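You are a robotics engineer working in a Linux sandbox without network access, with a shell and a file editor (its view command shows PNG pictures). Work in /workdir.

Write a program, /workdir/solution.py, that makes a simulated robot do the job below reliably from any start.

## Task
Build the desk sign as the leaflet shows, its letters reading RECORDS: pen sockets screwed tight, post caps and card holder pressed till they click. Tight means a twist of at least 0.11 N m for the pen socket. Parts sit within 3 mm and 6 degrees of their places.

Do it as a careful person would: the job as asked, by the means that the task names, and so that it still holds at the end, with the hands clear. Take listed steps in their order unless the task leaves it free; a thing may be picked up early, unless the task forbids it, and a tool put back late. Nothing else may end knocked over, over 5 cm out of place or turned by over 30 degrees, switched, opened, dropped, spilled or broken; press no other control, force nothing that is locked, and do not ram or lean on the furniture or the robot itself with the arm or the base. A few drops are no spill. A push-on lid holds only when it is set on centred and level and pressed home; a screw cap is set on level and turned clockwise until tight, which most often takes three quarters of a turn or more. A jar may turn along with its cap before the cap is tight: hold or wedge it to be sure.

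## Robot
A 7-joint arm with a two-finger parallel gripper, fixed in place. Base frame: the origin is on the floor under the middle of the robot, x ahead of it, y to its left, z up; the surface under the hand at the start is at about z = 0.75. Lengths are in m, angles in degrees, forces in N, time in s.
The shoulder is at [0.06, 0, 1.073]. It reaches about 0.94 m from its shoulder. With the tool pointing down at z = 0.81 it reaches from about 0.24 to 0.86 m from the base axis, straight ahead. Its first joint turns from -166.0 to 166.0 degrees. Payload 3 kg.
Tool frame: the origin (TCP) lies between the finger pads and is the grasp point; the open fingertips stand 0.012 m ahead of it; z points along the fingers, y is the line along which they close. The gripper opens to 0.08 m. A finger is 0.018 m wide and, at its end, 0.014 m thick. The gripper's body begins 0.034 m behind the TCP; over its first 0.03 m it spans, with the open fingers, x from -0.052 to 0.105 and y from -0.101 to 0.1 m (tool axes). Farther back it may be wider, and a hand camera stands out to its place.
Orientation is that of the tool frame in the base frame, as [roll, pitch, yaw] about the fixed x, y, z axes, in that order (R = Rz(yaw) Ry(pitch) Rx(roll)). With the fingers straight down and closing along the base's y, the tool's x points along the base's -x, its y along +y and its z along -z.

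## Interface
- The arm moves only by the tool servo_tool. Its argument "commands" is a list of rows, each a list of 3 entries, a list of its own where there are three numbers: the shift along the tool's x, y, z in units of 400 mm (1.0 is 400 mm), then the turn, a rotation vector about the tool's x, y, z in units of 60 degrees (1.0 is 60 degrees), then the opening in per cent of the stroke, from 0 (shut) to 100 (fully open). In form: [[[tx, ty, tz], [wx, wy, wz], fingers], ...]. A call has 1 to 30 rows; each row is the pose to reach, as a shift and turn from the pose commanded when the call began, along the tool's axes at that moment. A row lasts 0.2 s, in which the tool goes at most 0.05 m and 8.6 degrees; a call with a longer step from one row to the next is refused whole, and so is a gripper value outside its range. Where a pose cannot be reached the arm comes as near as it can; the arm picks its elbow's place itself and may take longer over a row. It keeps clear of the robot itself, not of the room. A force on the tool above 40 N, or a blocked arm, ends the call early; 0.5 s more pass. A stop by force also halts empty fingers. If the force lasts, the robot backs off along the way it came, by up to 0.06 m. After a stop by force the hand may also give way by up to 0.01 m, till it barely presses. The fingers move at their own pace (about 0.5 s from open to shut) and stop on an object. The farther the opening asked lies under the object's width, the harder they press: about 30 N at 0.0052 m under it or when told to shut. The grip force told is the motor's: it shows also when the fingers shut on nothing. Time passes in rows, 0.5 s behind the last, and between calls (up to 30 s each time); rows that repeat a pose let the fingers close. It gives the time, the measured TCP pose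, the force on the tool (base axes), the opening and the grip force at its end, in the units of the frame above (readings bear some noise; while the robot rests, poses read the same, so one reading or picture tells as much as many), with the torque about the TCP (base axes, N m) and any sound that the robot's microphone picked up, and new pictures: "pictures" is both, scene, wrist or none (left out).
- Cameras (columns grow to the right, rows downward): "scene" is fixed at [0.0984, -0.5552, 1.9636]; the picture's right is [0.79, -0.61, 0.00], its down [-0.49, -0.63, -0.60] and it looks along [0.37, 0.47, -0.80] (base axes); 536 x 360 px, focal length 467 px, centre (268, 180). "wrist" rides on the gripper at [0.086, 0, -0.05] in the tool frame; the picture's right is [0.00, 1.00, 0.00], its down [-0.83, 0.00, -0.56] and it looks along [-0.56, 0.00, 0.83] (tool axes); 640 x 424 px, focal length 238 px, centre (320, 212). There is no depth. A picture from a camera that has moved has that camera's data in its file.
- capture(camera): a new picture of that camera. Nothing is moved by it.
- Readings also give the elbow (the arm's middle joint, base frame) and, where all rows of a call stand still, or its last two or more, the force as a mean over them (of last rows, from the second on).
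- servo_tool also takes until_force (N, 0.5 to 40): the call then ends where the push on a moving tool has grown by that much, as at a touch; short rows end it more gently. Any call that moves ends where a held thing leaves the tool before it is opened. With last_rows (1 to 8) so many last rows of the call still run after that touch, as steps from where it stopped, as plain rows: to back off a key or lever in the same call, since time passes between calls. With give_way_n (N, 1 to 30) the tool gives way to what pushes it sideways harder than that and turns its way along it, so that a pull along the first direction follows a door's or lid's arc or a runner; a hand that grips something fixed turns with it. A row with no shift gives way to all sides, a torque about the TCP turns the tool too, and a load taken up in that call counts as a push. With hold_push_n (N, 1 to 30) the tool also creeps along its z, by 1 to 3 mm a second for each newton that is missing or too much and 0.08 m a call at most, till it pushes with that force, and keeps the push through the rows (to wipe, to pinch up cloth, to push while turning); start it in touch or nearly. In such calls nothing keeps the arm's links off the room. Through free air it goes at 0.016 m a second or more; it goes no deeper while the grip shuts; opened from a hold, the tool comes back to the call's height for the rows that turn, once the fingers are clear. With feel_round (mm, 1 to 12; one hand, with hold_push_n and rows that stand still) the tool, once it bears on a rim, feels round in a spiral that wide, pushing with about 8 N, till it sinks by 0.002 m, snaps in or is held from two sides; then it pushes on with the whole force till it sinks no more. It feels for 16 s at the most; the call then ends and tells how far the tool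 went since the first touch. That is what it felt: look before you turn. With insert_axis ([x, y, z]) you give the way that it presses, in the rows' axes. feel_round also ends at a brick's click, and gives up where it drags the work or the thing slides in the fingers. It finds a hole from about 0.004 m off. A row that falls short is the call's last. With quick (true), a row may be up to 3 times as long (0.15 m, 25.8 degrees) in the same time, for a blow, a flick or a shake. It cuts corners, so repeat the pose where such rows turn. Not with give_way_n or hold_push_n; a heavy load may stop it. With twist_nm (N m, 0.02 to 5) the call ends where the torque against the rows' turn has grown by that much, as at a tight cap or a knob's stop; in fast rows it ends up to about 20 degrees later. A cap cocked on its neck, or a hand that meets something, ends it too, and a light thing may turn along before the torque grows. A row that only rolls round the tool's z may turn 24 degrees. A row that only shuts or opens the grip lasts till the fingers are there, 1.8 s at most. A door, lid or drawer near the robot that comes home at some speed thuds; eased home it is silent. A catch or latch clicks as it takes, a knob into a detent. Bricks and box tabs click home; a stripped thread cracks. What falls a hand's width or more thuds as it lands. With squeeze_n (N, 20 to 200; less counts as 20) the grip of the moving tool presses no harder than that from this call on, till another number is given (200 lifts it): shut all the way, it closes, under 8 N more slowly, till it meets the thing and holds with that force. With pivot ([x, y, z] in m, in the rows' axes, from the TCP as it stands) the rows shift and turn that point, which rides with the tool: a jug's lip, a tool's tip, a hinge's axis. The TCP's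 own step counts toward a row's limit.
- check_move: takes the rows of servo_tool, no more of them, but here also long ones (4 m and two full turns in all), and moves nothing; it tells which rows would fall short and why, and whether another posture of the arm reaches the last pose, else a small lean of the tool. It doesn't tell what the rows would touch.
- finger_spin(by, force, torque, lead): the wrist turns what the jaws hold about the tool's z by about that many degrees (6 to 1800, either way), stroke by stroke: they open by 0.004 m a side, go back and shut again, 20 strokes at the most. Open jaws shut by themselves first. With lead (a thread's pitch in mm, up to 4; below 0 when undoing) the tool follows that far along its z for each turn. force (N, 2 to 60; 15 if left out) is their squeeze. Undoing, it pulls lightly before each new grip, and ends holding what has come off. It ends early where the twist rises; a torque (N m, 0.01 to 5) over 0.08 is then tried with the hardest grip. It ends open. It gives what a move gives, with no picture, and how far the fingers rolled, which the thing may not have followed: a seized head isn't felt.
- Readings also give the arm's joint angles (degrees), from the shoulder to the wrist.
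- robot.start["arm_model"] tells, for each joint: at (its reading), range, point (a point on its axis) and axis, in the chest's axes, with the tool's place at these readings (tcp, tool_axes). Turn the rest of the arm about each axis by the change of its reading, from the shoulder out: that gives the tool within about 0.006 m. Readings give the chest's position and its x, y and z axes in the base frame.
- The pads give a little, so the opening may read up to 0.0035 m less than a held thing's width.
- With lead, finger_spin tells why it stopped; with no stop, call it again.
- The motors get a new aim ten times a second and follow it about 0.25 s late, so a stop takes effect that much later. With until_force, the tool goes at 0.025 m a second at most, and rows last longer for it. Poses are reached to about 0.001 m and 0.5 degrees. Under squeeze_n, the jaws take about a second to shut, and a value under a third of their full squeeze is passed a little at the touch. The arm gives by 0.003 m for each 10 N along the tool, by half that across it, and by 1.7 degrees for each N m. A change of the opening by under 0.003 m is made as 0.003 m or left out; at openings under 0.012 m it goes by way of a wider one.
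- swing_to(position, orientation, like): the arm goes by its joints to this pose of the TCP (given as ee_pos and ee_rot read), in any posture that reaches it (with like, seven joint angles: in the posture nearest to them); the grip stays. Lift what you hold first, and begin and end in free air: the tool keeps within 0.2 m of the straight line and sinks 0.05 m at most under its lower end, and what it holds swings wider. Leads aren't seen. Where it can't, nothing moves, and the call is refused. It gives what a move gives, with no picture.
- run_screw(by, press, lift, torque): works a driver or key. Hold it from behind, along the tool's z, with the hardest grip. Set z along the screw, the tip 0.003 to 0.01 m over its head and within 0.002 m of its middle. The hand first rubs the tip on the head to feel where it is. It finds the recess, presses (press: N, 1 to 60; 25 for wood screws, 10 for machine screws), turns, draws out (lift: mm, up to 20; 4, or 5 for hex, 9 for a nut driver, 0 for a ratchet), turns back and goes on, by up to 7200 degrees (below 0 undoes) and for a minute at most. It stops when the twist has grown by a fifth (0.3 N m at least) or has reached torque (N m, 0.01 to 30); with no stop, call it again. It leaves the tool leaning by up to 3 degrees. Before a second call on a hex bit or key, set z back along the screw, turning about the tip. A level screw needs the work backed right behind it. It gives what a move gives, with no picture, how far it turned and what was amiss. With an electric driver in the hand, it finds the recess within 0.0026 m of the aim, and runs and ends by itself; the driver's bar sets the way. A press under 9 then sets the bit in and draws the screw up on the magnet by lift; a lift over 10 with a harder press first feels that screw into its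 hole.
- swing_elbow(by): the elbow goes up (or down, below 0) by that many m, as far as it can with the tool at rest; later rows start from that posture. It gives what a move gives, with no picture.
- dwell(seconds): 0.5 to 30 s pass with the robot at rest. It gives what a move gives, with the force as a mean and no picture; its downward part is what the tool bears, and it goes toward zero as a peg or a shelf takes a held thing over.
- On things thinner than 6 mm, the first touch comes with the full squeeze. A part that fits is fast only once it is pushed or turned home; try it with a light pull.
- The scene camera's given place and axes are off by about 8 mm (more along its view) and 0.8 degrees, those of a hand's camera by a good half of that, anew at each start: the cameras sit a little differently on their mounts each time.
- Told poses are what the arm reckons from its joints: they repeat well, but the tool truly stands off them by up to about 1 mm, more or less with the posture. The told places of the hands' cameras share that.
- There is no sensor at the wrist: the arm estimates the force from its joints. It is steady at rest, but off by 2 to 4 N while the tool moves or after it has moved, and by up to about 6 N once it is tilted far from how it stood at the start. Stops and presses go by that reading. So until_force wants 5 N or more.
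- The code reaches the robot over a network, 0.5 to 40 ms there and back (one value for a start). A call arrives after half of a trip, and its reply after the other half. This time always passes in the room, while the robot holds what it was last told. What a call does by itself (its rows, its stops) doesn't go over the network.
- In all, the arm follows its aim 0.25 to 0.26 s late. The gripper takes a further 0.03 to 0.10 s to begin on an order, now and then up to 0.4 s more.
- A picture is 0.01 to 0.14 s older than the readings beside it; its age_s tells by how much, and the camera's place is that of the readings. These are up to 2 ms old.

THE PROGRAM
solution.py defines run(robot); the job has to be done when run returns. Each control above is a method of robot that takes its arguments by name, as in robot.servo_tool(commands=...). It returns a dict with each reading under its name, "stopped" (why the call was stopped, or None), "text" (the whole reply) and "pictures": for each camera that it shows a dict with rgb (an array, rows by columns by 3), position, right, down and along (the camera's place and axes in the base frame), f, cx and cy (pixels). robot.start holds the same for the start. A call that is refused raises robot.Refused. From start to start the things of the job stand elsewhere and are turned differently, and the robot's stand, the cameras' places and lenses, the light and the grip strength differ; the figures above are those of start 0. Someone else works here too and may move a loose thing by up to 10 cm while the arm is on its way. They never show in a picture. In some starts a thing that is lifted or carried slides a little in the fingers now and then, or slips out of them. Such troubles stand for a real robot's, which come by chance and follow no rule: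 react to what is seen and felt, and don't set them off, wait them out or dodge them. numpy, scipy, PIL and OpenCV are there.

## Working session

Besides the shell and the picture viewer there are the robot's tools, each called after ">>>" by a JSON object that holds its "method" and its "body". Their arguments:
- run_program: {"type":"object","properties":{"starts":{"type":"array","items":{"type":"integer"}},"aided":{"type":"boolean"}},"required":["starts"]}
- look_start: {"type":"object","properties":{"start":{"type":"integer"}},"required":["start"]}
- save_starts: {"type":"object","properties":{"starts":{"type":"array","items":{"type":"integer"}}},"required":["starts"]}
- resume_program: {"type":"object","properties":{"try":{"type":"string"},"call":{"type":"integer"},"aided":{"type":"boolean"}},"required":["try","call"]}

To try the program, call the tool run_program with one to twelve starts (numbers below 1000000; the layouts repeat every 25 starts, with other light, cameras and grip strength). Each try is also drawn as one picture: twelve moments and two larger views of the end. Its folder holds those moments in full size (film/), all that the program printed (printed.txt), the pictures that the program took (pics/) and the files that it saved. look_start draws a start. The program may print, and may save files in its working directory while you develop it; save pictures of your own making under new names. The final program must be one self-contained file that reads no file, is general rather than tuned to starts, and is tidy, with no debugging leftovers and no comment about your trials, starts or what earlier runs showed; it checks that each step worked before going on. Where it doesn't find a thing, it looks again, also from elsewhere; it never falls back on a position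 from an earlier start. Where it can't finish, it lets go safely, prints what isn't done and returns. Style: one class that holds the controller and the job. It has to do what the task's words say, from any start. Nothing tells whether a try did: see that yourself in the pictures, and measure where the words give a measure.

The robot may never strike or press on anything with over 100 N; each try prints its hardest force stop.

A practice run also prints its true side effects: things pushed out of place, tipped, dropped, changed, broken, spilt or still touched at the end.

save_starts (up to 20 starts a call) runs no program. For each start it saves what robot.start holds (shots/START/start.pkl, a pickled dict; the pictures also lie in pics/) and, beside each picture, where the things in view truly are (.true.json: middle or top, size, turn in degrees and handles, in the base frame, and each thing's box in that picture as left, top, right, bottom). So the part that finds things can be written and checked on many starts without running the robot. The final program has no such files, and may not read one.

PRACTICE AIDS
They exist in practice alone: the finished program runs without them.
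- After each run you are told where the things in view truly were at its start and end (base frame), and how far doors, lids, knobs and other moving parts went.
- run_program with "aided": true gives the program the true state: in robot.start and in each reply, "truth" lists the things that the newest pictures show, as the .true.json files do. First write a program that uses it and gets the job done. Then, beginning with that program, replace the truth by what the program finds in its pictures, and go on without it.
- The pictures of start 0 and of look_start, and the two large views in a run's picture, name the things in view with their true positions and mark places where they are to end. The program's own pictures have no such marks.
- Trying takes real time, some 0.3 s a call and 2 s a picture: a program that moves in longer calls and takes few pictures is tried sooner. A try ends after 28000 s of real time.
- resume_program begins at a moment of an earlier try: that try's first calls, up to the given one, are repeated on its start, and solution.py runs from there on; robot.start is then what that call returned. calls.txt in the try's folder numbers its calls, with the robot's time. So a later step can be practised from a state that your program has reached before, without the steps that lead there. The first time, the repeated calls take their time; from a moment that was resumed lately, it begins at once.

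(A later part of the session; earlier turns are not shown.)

```bash
cd /workdir && ls src dev && wc -l src/*.py && ls runs | tail -30
```

```text
dev:
ba.py
base.py
build.py
c1.py
cache_things.py
cat.py
cl.py
clr.py
coarse.py
col.py
col2.py
crop.py
d2.py
d3.py
d4.py
d5.py
d6.py
d7.py
d8.py
d9.py
data.py
dims.py
ed.py
ends.py
faces.py
fake.py
fin.py
handview.py
hook.py
iktest.py
lg.sh
meas.py
mont.py
o2.py
o3.py
off.py
orth.py
rv.py
savestate.py
se.py
slides.py
smoke.py
stats.py
survey_job.py
t1.py
t10.py
t11.py
t12.py
t13.py
t14.py
t15.py
t16.py
t17.py
t18.py
t19.py
t2.py
t20.py
t21.py
t22.py
t23.py
t24.py
t25.py
t26.py
t27.py
t28.py
t29.py
t3.py
t30.py
t31.py
t32.py
t33.py
t34.py
t35.py
t36.py
t37.py
t4.py
t40.py
t41.py
t42.py
t43.py
t44.py
t45.py
t46.py
t47.py
t48.py
t49.py
t5.py
t50.py
t51.py
t52.py
t53.py
t54.py
t55.py
t56.py
t57.py
t58.py
t59.py
t6.py
t60.py
t61.py
t62.py
t63.py
t64.py
t65.py
t66.py
t7.py
t8.py
t9.py
tri.py
u1.py
u2.py
u3.py
u4.py
u5.py
u6.py
u7.py
u8.py
watch.py
x1.py
x2.py
x20.py
x21.py
x22.py
x23.py
x3.py
x40.py
x41.py

src:
a_geom.py
b_shapes.py
c_parts.py
d_vision.py
e_arm.py
f_find.py
g_read.py
g_take.py
h_motion.py
i_look.py
j_job.py
    94 src/a_geom.py
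   151 src/b_shapes.py
   124 src/c_parts.py
   215 src/d_vision.py
   130 src/e_arm.py
   202 src/f_find.py
   135 src/g_read.py
   224 src/g_take.py
   237 src/h_motion.py
   235 src/i_look.py
   716 src/j_job.py
  2463 total
034_start117
034_start118
034_start125
034_start150
035_start125
036_start125
037_start1
037_start10
037_start12
037_start16
037_start19
037_start2
037_start22
037_start23
037_start24
037_start4
037_start6
037_start8
038_start0
038_start11
038_start13
038_start14
038_start15
038_start17
038_start18
038_start20
038_start3
038_start5
038_start7
038_start9
```

```bash
cd /workdir && cat dev/build.py && cat dev/smoke.py && cat dev/hook.py
```

```text
"""build.py [hook files...] [state=RUN:CALL]"""
import sys,glob,pickle,base64
s=''.join(open(f).read() for f in sorted(glob.glob('src/*.py')))
for h in sys.argv[1:]:
    if h.startswith('state='):
        run,n=h[6:].split(':'); d=glob.glob(f'runs/{run}*')[0]; X=pickle.load(open(d+'/calls.pkl','rb'))[2]
        s+='\nOFFSET = %d\n'%(int(n)+(263 if run.startswith('016') else 0))
        s+='\nSTATE = %r\n'%base64.b64encode(X['states'][int(n)]).decode()
    else: s+='\n'+open(h).read()
open('solution.py','w').write(s)
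"""smoke.py LAYOUT...: the whole job on a kinematic stand-in, with sight taken for granted."""
_n5=__name__; __name__='y'
exec(open('dev/t7.py').read()); __name__=_n5
real=dict(sighted=sighted,fit=fit,best_start=best_start); count=[0]
def sighted(shape,T,*a):
    count[0]+=1
    if count[0]%7==0: real['sighted'](shape,T,*a)
    return T,.7+.2*(count[0]%5>0)+np.float64(0)
def fit(shape,T,*a,**k): return T,np.float64(.9)
def best_start(shape,poses,views,blockers,shifts,*a): return poses[len(poses)//2],real['best_start'](shape,poses[:1],views,blockers,shifts[:3],*a)[1]
def read(*a): pass
def turn_right_way(*a): return 9,False
class Smoke(Dev):
    def keep(s): pass
    def choose_letter(s,loose,seat): return s.last if s.last in loose else loose[0]
    def look_again(s,t): pass
    def seek(s,kind):
        for t in s.lost[::-1]:
            if s.missing(t.kind) and t not in s.things: s.things.append(t)
    def review(s,views): pass
    def see_lean(s,pen,seat):
        super().see_lean(pen,seat); pen.T=s.plinth.T@seat.T@turn('x',5 if s.tried[seat]<2 else 1)
    def take(s,t,g,label=None,**k): s.robot.width=g.opening-PLAY if not g.rough else min(f.width for f in t.kind.faces); super().take(t,g,label,**k)
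    def slide(s,m): s.robot.width=0; super().slide(m)
    def creep(s,goal,force=7,*a,**k):
        if force==5: super().creep(shifted(goal,6*MM*UP),force,*a,**k); return True
        if force==6: super().creep(shifted(goal,12*MM*UP),force,*a,**k); return True
        if sys._getframe(1).f_code.co_name=='insert': super().creep(shifted(goal,6*MM*UP),force,*a,**k); return True
        return super().creep(goal,force,*a,**k)
for s in map(int,sys.argv[1:]):
    t0=time.time(); B=scene2(s); B.__class__=Smoke; R=make(M,s); R.arm=B.arm; R.q=B.joints; R.T=B.tool; R.calls=[]; R.width=0; R.rows=0; servo=R.servo_tool
    def servo_tool(commands,**k):
        R.calls.append(0); R.rows+=len(commands)+2.5; r=servo(commands,**k); R.gap=r['finger_gap']=max(commands[-1][2]*WIDE/100,R.width if R.gap>=R.width-1e-4 else 0); r['ft_force']=[0,0,0]
        assert M.joint_room(R.arm,R.q)>-4,('JOINTS',np.round(R.q))
        if k.get('hold_push_n')==30: r['heard']='snap'
        return r
    def spin(**k): R.gap=.03; return {**R.reply(),'ft_force':[0,0,0],'fingers rolled':1400,'stopped':'tight'}
    def elbow(by): R.q=postures(R.arm,[R.T])[0][0]; return {**R.reply(),'ft_force':[0,0,0]}
    R.servo_tool,R.finger_spin,R.swing_elbow=servo_tool,spin,elbow; B.robot=R; B.reply={'ft_force':[0,0,0]}; LOG.clear()
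    for t in B.things: t.evidence=t.evidence*0
    B.find_plinth=B.survey=lambda:None
    import builtins; print=lambda *a:log('PRINT',*a)
    try: B.run()
    except Exception: log('PRINT',traceback.format_exc()[-700:])
    print=builtins.print; open(f'/tmp/smoke{s}.txt','w').write('\n'.join(LOG))
    print(s,'%d takes %d slides, %.0f s moving, cpu %.0f:'%(sum('TAKE' in l for l in LOG),sum('SLIDE' in l for l in LOG),R.rows*.2,time.time()-t0),'; '.join(l[6:] for l in LOG if l.startswith('PRINT'))[-900:],flush=True)
import pickle, time, traceback, functools
LOG, EXTRA, STATE, EXPERIMENT, OFFSET = [], {'trace': [], 'states': {}}, None, None, 0
import io, base64
SHARED = {n: v for n, v in globals().items() if isinstance(v, Record) and n.isupper()}
SHARED.update({'SEAT%d' % k: v for k, v in enumerate(globals().get('SEATS', []))})
class Pick(pickle.Pickler):
    def persistent_id(s, o):
        if isinstance(o, Record): return next((n for n, v in SHARED.items() if v is o), None)
    def reducer_override(s, o):
        return NotImplemented
class Unpick(pickle.Unpickler):
    def persistent_load(s, n): return SHARED[n]
    def find_class(s, m, n): return Record if n == 'Record' else super().find_class(m, n)
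import sys, types
sys.modules.setdefault('rec', types.ModuleType('rec')).Record = Record; Record.__module__ = 'rec'
def freeze(B):
    f = io.BytesIO(); Pick(f).dump({k: v for k, v in vars(B).items() if k not in ('robot', 'reply')}); return f.getvalue()
import builtins
def log(*a): LOG.append(' '.join(map(str, a)))
def print(*a): log('PRINT', *a)
class Spy:
    def __init__(s, robot):
        s.robot, s.start, s.Refused, s.calls, s.pics = robot, robot.start, robot.Refused, [('skip', {}, {'pictures': {}})] * OFFSET, 0
    def __getattr__(s, name):
        def call(**k):
            r = getattr(s.robot, name)(**k)
            slim = {a: b for a, b in r.items() if a != 'pictures'}
            slim['pictures'] = {c: {a: b for a, b in p.items() if a != 'rgb'} for c, p in (r.get('pictures') or {}).items()}
            s.calls.append((name, k, slim))
            o = ' '.join('%s=%s' % (a[:9], b) for a, b in k.items() if a not in ('commands', 'camera', 'insert_axis', 'squeeze_n'))
            extra = {a: b for a, b in r.items() if a not in ('time_s', 'ee_pos', 'ee_rot', 'ft_force', 'torque', 'finger_gap', 'finger_force', 'joint angles', 'elbow', 'chest position', 'chest axes', 'text', 'pictures', 'stopped', 'truth') and not a.startswith(('joints allow', 'stopped in', 'mean force', 'stops so'))}
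            if name not in ('capture', 'swing_elbow') and (o or extra or r.get('stopped')):
                log('     #%d' % len(s.calls), name[:6], o, 'z %.1f' % (r['ee_pos'][2] * 1000 - 750), 'F', r['ft_force'], 'gap %.1f' % (r['finger_gap'] * 1000), (r.get('stopped') or '').replace('stopped in ', '').replace('the force on the tool changed by as much as was asked', 'touch').split(';')[0], extra or '')
            return r
        return call
def brief(T, P):
    U = inverse(P) @ T; e = Rotation.from_matrix(U[:3, :3]).as_euler('xyz', degrees=True)
    return '(%.1f %.1f %.1f | %.1f %.1f %.1f)' % (*U[:3, 3] / MM, *e)
def delta(A, B, c=np.zeros(3), axes=np.eye(3)):
    return '[%.1f %.1f %.1f | %.1f %.1f %.1f]' % (*(place(B, c) - place(A, c)) @ axes / MM, *turn_between(A, B) @ axes)
class Dev(SignBuilder):
    def keep(s): EXTRA['states'][len(s.robot.calls)] = freeze(s)
    def work_on(s, seat):
        s.keep(); log('STEP', s.n(), SEATS.index(seat), seat.kind.name, seat.label); return super().work_on(seat)
    def misfit(s, thing, seat):
        m = super().misfit(thing, seat)
        if m < 3: log('   misfit %.2f' % m)
        return m
    def see_lean(s, pen, seat):
        super().see_lean(pen, seat); s.tr(pen.kind.name, pen.T); log('   LEAN', s.n(), pen.kind.name, np.round(pen.T[:3, 2] @ s.site[:3, :2] * 57.3, 1))
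    def forget(s, thing): log('  FORGET', s.n(), thing.kind.name, brief(thing.T, s.site)); super().forget(thing)
    def adopt(s, *a):
        k = len(s.things); super().adopt(*a)
        if EXTRA.get('surveyed') or STATE:
            for t in s.things[k:]: log('  FOUND', s.n(), t.kind.name, '%.2f' % t.score, brief(t.T, s.site))
    def bring_over(s, *a): s.keep(); log('  OVER', s.n()); r = s.goal = super().bring_over(*a); s.keep(); return r
    def n(s): return '#%d' % len(s.robot.calls)
    def tr(s, name, T): EXTRA['trace'].append((len(s.robot.calls), name, T)); EXTRA.update(mount=s.mount, gains=s.gains, plinth=s.site)
    def survey(s):
        super().survey(); EXTRA['surveyed'] = 1; log('SURVEY', s.n(), 'plinth', np.round(s.site[:3, 3], 4), round(heading(s.site[:3, 0]), 2), ' '.join(f'{t.kind.name[-6:]}:{t.score:.2f}' for t in s.things), 'missing', [k.name for k in PARTS if s.missing(k)])
    def refit(s, thing, view, *a):
        T = thing.T
        try: return super().refit(thing, view, *a)
        finally: s.tr(thing.kind.name, thing.T); log('   refit', s.n(), thing.kind.name, '%.2f' % thing.score, brief(thing.T, s.site), delta(T, thing.T, thing.kind.centre, s.site[:3, :3]), np.round(np.sort(np.max(thing.evidence, 1))[::-1][:2], 1) if len(thing.evidence) > 1 else '')
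    def check_hold(s, view):
        T = s.held.T; super().check_hold(view); s.tr(s.held.kind.name, s.held.T); log('   hold', s.n(), '%.2f' % s.held.score, delta(T, s.held.T, s.held.kind.centre, s.tool[:3, :3]))
    def seat_seen(s, seat, view):
        T = super().seat_seen(seat, view); log('   seat', delta(s.plinth.T @ seat.T, T, axes=s.site[:3, :3])); return T
    def take(s, thing, grip, label=None, **k):
        log('  TAKE', s.n(), thing.kind.name, label, brief(thing.T, s.site), 'tool', brief(thing.T @ grip.T, s.site), 'open %.0f cost %.1f' % (grip.opening / MM, grip.cost), 'rough' if grip.rough else 'aside' if getattr(grip, 'then', 1) else 'home', 'cpu %.0f' % time.process_time())
        super().take(thing, grip, label, **k)
    def slide(s, m):
        log('  SLIDE', s.n(), 'tray' if m.things[0] in s.trays else m.things[0].kind.name, brief(m.things[0].T, s.site), 'by', np.round(m.by @ s.site[:3, :3] / MM), 'tool', brief(m.tool, s.site), 'cost %.1f' % m.cost); super().slide(m)
    def insert(s, seat, *a):
        r = super().insert(seat, *a); log('   inserted', s.n(), delta(s.goal, s.held.T, axes=s.site[:3, :3])); return r
    def follow_up(s, top, views, *a):
        T = top.T; m = super().follow_up(top, views, *a); s.tr('plinth', s.plinth.T); log('   follow', s.n(), 'plinth' if top is s.plinth else 'tray', '%.2f' % m, delta(T, top.T, axes=s.site[:3, :3])); return m
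    def stand_up(s, plate, seat): log('  STANDUP', s.n(), brief(plate.T, s.plinth.T), plate.evidence.ravel().round(1)); super().stand_up(plate, seat)
    def seek(s, kind):
        m = s.missing(kind); super().seek(kind)
        if m: log('  SEEK', s.n(), kind.name, m, '->', s.missing(kind))
def run(robot):
    spy = Spy(robot)
    try:
        if STATE:
            B = Dev.__new__(Dev); vars(B).update(Unpick(io.BytesIO(base64.b64decode(STATE))).load()); B.robot = spy
            vars(B).pop('haze', 0); vars(B).setdefault('drawn', {})
            B.reply = robot.start
            (EXPERIMENT or Dev.build)(B)
        else: (EXPERIMENT or Dev.run)(Dev(spy))
    except BaseException as e:
        log(traceback.format_exc()[-1500:]); log('CRASH', repr(e))
    finally:
        log('calls', len(spy.calls), 'cpu %.0f' % time.process_time())
        builtins.print('; '.join([l[:100].replace('PRINT ', '') for l, m in zip(LOG, [0] + LOG) if l.startswith(('PRINT', 'Traceb', 'calls', 'CRASH'))][-6:]))
        open('log.txt', 'w').write('\n'.join(LOG) + '\n')
        if type(robot).__name__ != 'Replay': pickle.dump((robot.start, spy.calls, EXTRA), open('calls.pkl', 'wb'))
```

```bash
cd /workdir && rm -rf /tmp/src_038 && cp -r src /tmp/src_038 && python dev/build.py dev/hook.py && (OMP_NUM_THREADS=1 python dev/smoke.py 0 4 12 & OMP_NUM_THREADS=1 python dev/smoke.py 19 22 24; wait)
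```

```text
19 28 takes 3 slides, 808 s moving, cpu 52: the sign is built
0 29 takes 4 slides, 845 s moving, cpu 54: the sign is built
22 26 takes 1 slides, 750 s moving, cpu 50: the sign is built
4 29 takes 0 slides, 774 s moving, cpu 79: the sign is built
24 28 takes 2 slides, 792 s moving, cpu 58: the sign is built
12 27 takes 2 slides, 741 s moving, cpu 42: the sign is built
```

```bash
cd /workdir && cat src/j_job.py | sed -n 1,380p
```

```text
    # ------------------------------------------------------------ planning

    def cheapest(self, thing, tools, openings, costs, may_clear):
        """The best of some poses for taking a thing: its number, its cost and the things in its way."""
        near = [other for other in self.things if may_clear and other is not thing and other not in self.seated.values()
                and norm(middle(other) - middle(thing)) < 0.3]
        world, bother = self.world(thing, *near), np.array([np.inf] + [other.bother for other in near])[:, None]
        for T in self.failed:
            costs = costs + 2 * ((norm((tools - T)[:, :3, 3]) < 15 * MM) & (np.einsum('nij,ij->n', tools[:, :3, :3], T[:3, :3]) > 2.9))
        best, order = Record(cost=np.inf, number=0), np.argsort(costs)
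        for some in np.split(order, range(1000, len(order), 1000)):
            if costs[some[0]] >= best.cost:
                break
            strains = self.strains(tools[some], openings[some], world, [boxes_of(other) for other in near])
            total = costs[some] + np.minimum(strains, bother).sum(0)
            k = total.argmin()
            if total[k] < best.cost:
                best = Record(cost=total[k], number=some[k], T=inverse(thing.T) @ tools[some[k]], opening=openings[some[k]],
                              rough=False, in_the_way=list(itertools.compress(near, strains[1:, k] > bother[1:, 0])))
        return best

    def plan_pinch(self, plate, freely):
        """The grip to take the flat plate by its edges, such that it can be let go at the plinth's ledge."""
        tools, opening = plate.T @ EDGE_GRIPS, np.full(len(EDGE_GRIPS), PLATE.size[2] + PLAY)
        costs = np.abs(EDGE_GRIPS[:, 0, 3]) / 0.01 + 20 * slant_cost(tools, 45, 0.4)
        costs += self.strain(self.plinth.T @ LEDGE @ EDGE_GRIPS, opening, self.world(plate), 4 * MM, -1 * MM)
        best = self.cheapest(plate, tools, opening, costs, freely)
        best.least = costs.min()
        return best

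    def plan(self, thing, seat, freely):
        """The grip to take a thing by, with its next rest unless it can go straight to the seat.

        Freely, the grip may also be askew, or need other parts to be cleared away first.
        """
        if lies_flat(thing.kind, thing.T):
            return self.plan_pinch(thing, freely)
        kind, options = thing.kind, grips(thing.kind)
        seating = 6 * slant_cost(options.T, seat.most_tilt if seat else 95)
        if seat:
            some, openings = np.isfinite(seating), np.broadcast_to(options.width + PLAY, seating.shape)
            seating[some] += self.strain(self.plinth.T @ seat.T @ options.T[some], openings[some], self.world(thing))
        to_go, then, stops = ways_home(kind, seating.min(0), bool(seat))
        thing.T = squared_up(thing)
        tools = thing.T @ options.T
        stop = max(stops, key=lambda stop: stop.side.T[2, :3] @ thing.T[2, :3])
        same = [side for side in steady_sides(kind) if ((side.T @ kind.twins)[:, 2, :3] @ stop.side.T[2, :3]).max() > 0.9]
        again = REGRIP * thing.laid * bool(seat)       # what it costs more to lay it down as it lies now
        costs = slant_cost(tools, 65, 0.4) + to_go + [again * bool(rest and rest.side in same) for rest in then]
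        best = self.cheapest(thing, tools.reshape(-1, 4, 4), np.tile(options.width + PLAY, len(tools)), costs.ravel(), freely)
        best.then = then[best.number % len(then)]
        if freely and best.cost > stop.cost + ASKEW + 1 and self.sunk(thing) < 5 * MM:
            tools, openings, askew = rough_grips(thing)
            rough = self.cheapest(thing, tools, openings, askew + stop.cost + ASKEW + again, True)
            if rough.cost < best.cost:
                best, rough.then, rough.rough = rough, stop, True
        best.least = costs.min()
        return best

    def slides(self, thing):
        """The ways to slide a part over what it rests on."""
        boxes, world, centre = boxes_of(thing), self.world(thing), middle(thing)
        if self.sunk(thing) > 3 * MM or np.ptp(corners(boxes)[:, 2]) > 60 * MM:
            return
        opening = max(np.sort(thing.kind.size)[1] - 26 * MM, 0) * (thing.kind is not PLATE)

        def room(by):
            return clearance(moved_boxes(pose(by + 3 * MM * UP)[None], boxes), world, 0)[0]

        def strain(tools, by):
            return self.strain(shifted(tools, by + 3 * MM * UP), opening, world, 7 * MM, 2 * MM)

        for poses, risk, ways, rakes in sliding_holds(thing):
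            lever = (poses[:, :3, 3] + FINGERTIP * poses[:, :3, 2] - centre) @ (thing.T[:3, 2] * [1, 1, 0])
            first = risk + strain(poses, 0) + (tilt_of(poses) / 45) ** 2 + (lever / 0.015) ** 2
            for way in ways:
                tools, costs = poses, first
                for by in np.arange(0.02, max(0.11, thing.kind.size[0]), 0.02)[:, None] * way:
                    tools, costs = tools[np.isfinite(costs)], costs[np.isfinite(costs)]
                    if (not len(tools) or room(by) < room(0) - 1.5 * MM
                            or np.ptp(self.level(centre + np.outer([0, 1], by + 0.015 * way))) > 2 * MM):
                        break
                    costs = costs + 0.4 + strain(tools, by) / 3
                    yield Record(cost=SLIDE + costs.min(), things=[thing], by=by, tool=tools[costs.argmin()],
                                 opening=opening, rakes=rakes, in_the_way=[])

    def tray_slide(self, tray, by):
        """The way to draw a tray with the open fingers on its bare top, or to push it back by its front."""
        things, pushed = [tray] + self.load(tray), by @ self.site[:3, 1] > 0
        tools = bearing_on(place(tray.T, grid(80, 20, [TRAY_TOP])), [0])
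        if pushed:
            tools = np.array([tray.T @ hand((x, -0.138, FINGERTIP + 4 * MM), yaw, tilt)
                              for x in (0, -0.03, 0.03) for yaw in (90, -90) for tilt in (0, -15, 15)])
        costs = SLIDE + norm(by) / 0.1 + norm((tools - tray.T)[:, :2, 3]) / 0.1
        for shift, world in ((0 * by, self.world()), (by, self.world(*things))):
            costs += self.strain(shifted(tools, shift + 8 * MM * UP), WIDE, world, 7 * MM, 4 * MM)
        swept = moved_boxes(np.array([pose(share * by) for share in (0.5, 1)]), boxes_of(tray)[:1])
        in_the_way = [other for other in self.things + [self.plinth]
                      if other not in things and clearance(swept, boxes_of(other), 5 * MM).min() < 5 * MM]
        return Record(cost=costs.min() + sum(other.bother for other in in_the_way), things=things,
                      by=by, tool=tools[costs.argmin()], opening=WIDE, rakes=pushed, in_the_way=in_the_way)

    def next_move(self, thing, seat, freely, trays=(), far_sighted=False):
        """The best way to get at a thing: a grip, or a slide of it or of one of the trays to make room.

        Far-sighted, a slide of the thing may also just make room for another.
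        """
        best = self.plan(thing, seat, freely)
        least = best.least
        if best.cost < least + SLIDE + 0.5:
            return best
        moves = list(self.slides(thing))
        moves += [self.tray_slide(tray, -by * self.site[:3, 1]) for tray in trays for by in (0.12, 0.17)
                  if tray not in self.drawn and norm(middle(tray) - middle(thing)) < 0.3]
        for move in sorted(moves, key=lambda move: move.cost):
            if move.cost + least < best.cost:
                poses = [other.T for other in move.things]
                shift_all(move.things, move.by)
                last = move.things[0] is thing and not far_sighted
                move.cost += (self.plan(thing, seat, False) if last else self.next_move(thing, seat, True)).cost
                for other, T in zip(move.things, poses):
                    other.T = T
                best = min(best, move, key=lambda move: move.cost)
        return best

    # ------------------------------------------------------------ taking and putting down

    def set_fingers(self, opening, **options):
        self.opening = min(opening, WIDE)
        self.send([self.tool] * 2, **options)

    def aim(self, thing, grip):
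        """The hand's pose for a grip, its fingers level where they nearly are."""
        T = thing.T @ grip.T
        return spun(T, T[:3, 3], unit(np.cross(T[:3, 1], UP)), np.degrees(T[2, 1])) if abs(T[2, 1]) < 0.05 else T

    def take(self, thing, grip, label=None, squeeze=None):
        kind, world = thing.kind, self.world(thing)
        tool = self.aim(thing, grip)
        spare = clearance(moved_boxes(tool[None], finger_boxes(grip.opening)), world[1:], 6 * MM)[0]
        self.opening = min(grip.opening + 2 * max(spare - 2 * MM, 0), WIDE)
        away = way_out(tool)
        above = corners(boxes_of(thing))[:, 2].max() - tool[2, 3] + 28 * MM
        self.travel(shifted(tool, above * away))
        self.make_sure_of(thing, self.snap())
        if label and turn_right_way(thing, label)[1]:
            raise Trouble(f'the {kind.name} is the other way round')
        tool = self.aim(thing, grip)
        if np.isinf(tightness(tool[None], grip.opening, world, least=-1.5 * MM)[0]) or postures(self.arm, [tool])[1] < 1:
            raise Trouble(f'the {kind.name} has moved')
        self.settle(shifted(tool, (above - 10 * MM) * away), 1 * MM, 1)
        if all(self.creep(tool, force, 4 * MM) and norm((tool - self.tool)[:3, 3]) > 3 * MM for force in (9, 6)):
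            self.rise(above)
            self.forget(thing)
            raise Trouble(f'the fingers met something at the {kind.name}')
        self.refit(thing, self.snap(), 4)
        self.settle(self.aim(thing, grip), 1.2 * MM, 1)
        self.set_fingers(0, squeeze_n=squeeze or kind.squeeze)
        thing.width = min(face.width for face in kind.faces) if grip.rough else grip.opening - PLAY
        if not thing.width - 4.5 * MM < self.gap < grip.opening - PLAY + 2 * MM:
            self.forget(thing)
            raise Trouble(f'the fingers did not close on the {kind.name}')
        thing.in_hand = thing.gripped = self.between_fingers(inverse(self.tool) @ thing.T, kind)
        self.held, thing.felt = thing, False
        self.lift()

    def lift(self):
        """Lifts the held thing out of what it stands in; a pen is righted first, or it would jam."""
        thing, low = self.held, self.tool
        if leans_in_hole(thing.kind, thing.T):
            self.settle(shifted(leaning(thing.kind, thing.T), 2 * MM * UP) @ inverse(thing.in_hand), 1 * MM, 1)
        self.rise(self.sunk(thing) + 12 * MM, 8 * MM)
        if self.reply['ft_force'][2] < -7:
            self.creep(shifted(self.tool, (low - self.tool)[2, 3] * UP), 15, 3 * MM)
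            self.let_go()
            raise Trouble(f'the {thing.kind.name} is stuck')
        self.sidestep()

    def sidestep(self):
        """Takes the hand and what it holds out from under anything that overhangs them."""
        steps = grid(9, 9)
        columns = np.array([shifted(self.tool, step + lift * UP) for step in steps for lift in np.arange(0, 0.1, 0.01)])
        gaps = clearance(moved_boxes(columns, self.movers()), self.world(), 6 * MM).reshape(len(steps), -1)
        here = gaps[len(steps) // 2]
        if here.min() < min(here[0] - 0.5 * MM, 4 * MM):
            self.settle(shifted(self.tool, steps[(gaps.min(1) - 0.01 * norm(steps)).argmax()]), 1 * MM, 1)

    def between_fingers(self, seen, kind):
        """A part's pose in the hand once the pads have squared and centred it."""
        faces = [face for face in kind.faces if abs(face.width - 1.5 * MM - self.gap) < 3.5 * MM]
        if not faces:
            return seen
        frames = seen @ np.vstack([kind.twins @ face.frame for face in faces])
        frame = frames[np.abs(frames[:, 1, 1]).argmax()]
        T = nudged(seen, np.r_[0, 0, 0, np.cross(frame[:3, 1], [0, np.sign(frame[1, 1]), 0])], place(seen, kind.centre))
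        return shifted(T, [0, -place(T, kind.centre)[1], 0])

    def sunk(self, thing):
        """How far a thing has to rise to be out of what it stands in."""
        boxes, world = boxes_of(thing), self.world(thing, *[top for top in self.fixtures if top.kind is LEAFLET])
        lifts = np.arange(0, 0.07, 0.002)
        gaps = clearance(moved_boxes(np.array([pose(lift * UP) for lift in lifts]), boxes), world, MM)
        return lifts[np.argmax(gaps > 0)]

    def check_hold(self, view):
        """Fits the held thing's pose in the hand to a picture; it may have turned or slid, but hardly upward."""
        thing, axes = self.held, self.tool[:3, :3]
        kind, blockers, gripped = thing.kind, self.blockers(thing), self.tool @ thing.gripped

        def risen(T):
            return max(((T - gripped) @ inverse(thing.gripped))[2, 3] - 2 * MM, 0) / 0.03
        T, match = sighted(kind, thing.T, view, blockers, (3, 0.3, 0.5) if thing.felt else (1, 0.3, 1.5), (0.5, 1.5, 0.5), axes)
        found = [(match - risen(T), match, T)]
        across = unit(np.cross(middle(thing) - view.T[:3, 3], axes[:, 1]))
        shifts = np.vstack([np.outer(np.arange(-8, 8.1, 0.6), way) for way in (across, UP)]) * MM
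        starts = [(thing.T, 30), (gripped, 3)] + [(shifted(thing.T, -sag * MM * UP), 9) for sag in (12, 24, 36)]
        for start, swing in starts if found[0][0] < 0.8 else ():
            turns = [spun(start, self.tool[:3, 3], axes[:, 1], angle) for angle in range(-swing, swing + 1, 3)]
            start = best_start(kind, turns, [view], blockers, shifts, 120, kind.wobble > 1)[0]
            other, match = sighted(kind, start, view, blockers, (3, 0.3, 4), (0.5, 10, 0.5), axes)
            moved = norm(turn_between(T, other)) / 200 + norm((other - T)[:3] @ [*kind.centre, 1]) / 0.2
            found.append((match - risen(other) - moved - 0.06 - 0.1 * thing.felt, match, other))
        _, thing.score, thing.T = max(found, key=lambda fitted: fitted[0])
        thing.in_hand, thing.felt = inverse(self.tool) @ thing.T, False
        read(thing, view, blockers)

    def square_up(self):
        """Stands the held plate on the free desk, which levels it, and grips it anew as high as at first."""
        thing, world = self.held, self.world()
        thing.in_hand = thing.gripped
        stands = np.array([pose(spot) @ turn('z', heading(thing.T[:3, 0])) for spot in self.free_spots(400)[:40]])
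        tools = stands @ inverse(thing.in_hand)
        cost = self.strain(tools, WIDE / 2, world) + np.arange(len(tools)) / 10
        cost[clearance(moved_boxes(stands, thing.kind.boxes), world[1:], 20 * MM) < 20 * MM] = np.inf
        if np.isinf(cost.min()):
            raise Trouble(f'there is no room to stand the {thing.kind.name}')
        tool = tools[cost.argmin()]
        self.rise(0.04)
        self.travel(shifted(tool, 0.09 * UP))
        self.creep(shifted(tool, 30 * MM * UP), 15, 4 * MM)
        self.creep(shifted(tool, -6 * MM * UP), 15, 1.5 * MM)
        self.ease_off()
        self.set_fingers(self.gap + 8 * MM)
        self.creep(tool, 9, 3 * MM)
        self.set_fingers(0)
        self.feel_slide(self.site[2, 3])
        self.rise(0.02)
        self.check_hold(self.snap())
        thing.gripped = thing.in_hand

    def lean_in_gap(self, plate, grip):
        """Takes the flat plate by its edges, and leaves it leaning against the plinth."""
        if turn_right_way(plate)[0] < 0.3:
            self.forget(plate)
            raise Trouble(f'the {PLATE.name} cannot be read')
        self.take(plate, grip, squeeze=20)
        self.carry(shifted(self.plinth.T @ LEDGE, 14 * MM * UP), 14 * MM)
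        self.creep(shifted(self.tool, -17 * MM * UP), 6, 1 * MM)
        self.let_go()
        view, along = self.snap(), np.outer(np.arange(-6, 7) * MM, self.plinth.T[:3, 1])
        plate.T = best_start(PLATE, self.plinth.T @ IN_GAP, [view], self.blockers(plate), along, 200)[0]
        self.make_sure_of(plate, view)

    def tip_up(self, plate, path):
        """Tips the leaning plate up with one finger, and takes it by its faces."""
        beside, self.opening = shifted(path[0], 4 * MM * unit(plate.T[:3, 2] * [1, 1, 0])), TIP_OPENING
        self.travel(shifted(beside, 25 * MM * UP), 1 * MM)
        self.creep(beside, 7, 3 * MM)
        if not self.send(path, until_force=15):
            self.set_fingers(0, squeeze_n=PLATE.squeeze)
        if not 1.5 * MM < self.gap < 7 * MM:
            self.forget(plate)
            raise Trouble(f'the {PLATE.name} did not tip up')
        plate.width, plate.in_hand, plate.gripped = 5 * MM, inverse(plate_grip(56.5)), inverse(plate_grip(34))
        self.held = plate
        self.square_up()

    def stand_up(self, plate, seat):
        """Brings a plate that has fallen over one step nearer to being upright in the hand."""
        is_read = turn_right_way(plate)[0] > 0.3
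        plate.T = max(plate.T @ PLATE.twins, key=lambda T: T[2, 1])
        path = tipping(plate.T, self.level(place(plate.T, PLATE.size * UP)) + 1.5 * MM)
        if is_read and plate.T[2, 2] > 0.42 and np.isfinite(self.strain(path, TIP_OPENING, self.world(plate))).all():
            self.tip_up(plate, path)
            return
        if plate.T[2, 1] > 0.9:
            flat = turn('z', heading(plate.T[:3, 0])) @ tipped(90)
            plate.T = set_down(PLATE, flat, np.r_[middle(plate)[:2], self.level(middle(plate))])
        room = moved_boxes(self.plinth.T[None], GAP_ROOM)
        in_the_way = [other for other in self.things if other not in (plate, *self.seated.values())
                      and clearance(room, boxes_of(other), MM)[0] < 0]
        self.handle(*((in_the_way[0], None) if in_the_way else (plate, seat)))

    def feel_slide(self, height):
        """Takes it that the held thing has slid in the fingers, as it bears with its pose at this height."""
        thing = self.held
        thing.T = self.tool @ thing.in_hand
        thing.T = shifted(thing.T, (height - thing.T[2, 3]) * UP)
        thing.in_hand, thing.felt = inverse(self.tool) @ thing.T, True

    def carry(self, goal, room):
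        """Takes the held thing to a pose with some room under it, the last of the way down by feel."""
        tool = goal @ inverse(self.held.in_hand)
        if not same_pose(tool, self.tool, 10, 8):
            self.travel(shifted(tool, SAG * UP), 6 * MM)
        if self.creep(tool, 9, 4 * MM):
            self.feel_slide(goal[2, 3] - room)
            self.rise(room, 8 * MM)
        else:
            self.settle(tool, 1 * MM)

    def let_go(self):
        self.ease_off()
        thing, self.held = self.held, None
        thing.T = self.tool @ thing.in_hand
        self.set_fingers(self.gap + PLAY + 1.5 * MM)
        self.rise(max(corners(boxes_of(thing))[:, 2].max() - self.tool[2, 3], 0) + 30 * MM, 10 * MM)

    def slide(self, move):
        """Draws a part or a tray along with the fingertips."""
        thing, tool, self.opening = move.things[0], move.tool, move.opening
        is_tray, before = thing in self.trays, middle(thing)
        self.travel(shifted(tool, 25 * MM * UP), 1 * MM)
        if not is_tray:
            self.make_sure_of(thing, self.snap())
            tool = shifted(tool, middle(thing) - before)
        self.settle(shifted(tool, 15 * MM * UP), 1 * MM, 1)
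        if move.rakes:
            self.creep(tool, 9, 3 * MM)
            end = shifted(self.tool, move.by + 4 * MM * unit(move.by))
            for _ in range(12 if is_tray else 1):       # a tray may catch on the desk, and come free again
                left = norm((end - self.tool)[:3, 3])
                if not self.creep(end, 12, (1.5 if is_tray else 3) * MM) or norm((end - self.tool)[:3, 3]) > left - 1 * MM:
                    break
            shift_all(move.things, move.by)
        elif self.creep(shifted(tool, -6 * MM * UP), 5, 1 * MM):
            push = dict(hold_push_n=22 if is_tray else 7, insert_axis=(-self.tool[2, :3]).tolist())
            self.send([self.tool] * 6, **push)
            self.send(waypoints(self.tool, shifted(self.tool, move.by), stride=6 * MM), **push)
            shift_all(move.things, move.by)
        self.rise(0.05)
        if is_tray:
            self.drawn.setdefault(thing, before)
            self.follow_up(thing, [self.look_near(thing.T, (0, 0, 0), (0, -40, 260))])
        else:
            self.make_sure_of(thing, self.snap(), 20)

    def free_spots(self, reach):
        """Points of the desk up to reach (mm) aside: first those with room that are well in front and handy."""
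        x, y = np.mgrid[-reach:reach + 1:40, -260:141:40].reshape(2, -1) * MM
        spots = place(self.site, np.c_[x, y, 0 * x])
        room = np.minimum(point_gaps(spots, self.world()[1:]).min(1), 0.09)
        cramped = np.maximum(0.56 - norm(spots[:, :2]), 0) + 0.15 * (y > -0.16)
        return spots[np.argsort(cramped - room + 0.02 * norm(spots - self.tool[:3, 3]) + (room < 0.05))]

    def resting_place(self, rest, reach):
        """Where on the free desk to let the held thing go, turned for the next grip, and how it then rests."""
        thing, world, opening = self.held, self.world(), self.gap + PLAY
        _, side, flat = lay_down(thing, rest.side)
        best = (np.inf, None)
        for rank, spot in enumerate(self.free_spots(reach)[:120:2]):
            stands = pose(spot) @ spins(15)
            tools = stands @ side @ inverse(thing.in_hand)
            cost = self.strain(tools, opening, world, 4 * MM, -2 * MM) / 2 + rank / 4
            cost += np.array([norm(turn_between(self.tool, T)) for T in tools]) / 180
            cost += np.minimum(self.strain(stands @ rest.side.T @ rest.grip, opening, world), 20)
            best = min(best, (cost.min(), stands[cost.argmin()]), key=lambda pair: pair[0])
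            if best[0] < rank / 4 + 1:
                break
        if best[1] is None:
            raise Trouble(f'the {thing.kind.name} cannot be put down so')
        return best[1] @ side, best[1] @ flat

    def put_aside(self, rest, reach=400):
        """Puts the held thing down on the free desk."""
        thing = self.held
        for _ in range(3):
            goal, flat = self.resting_place(rest, reach)
            self.carry(shifted(goal, 14 * MM * UP), 14 * MM)
```

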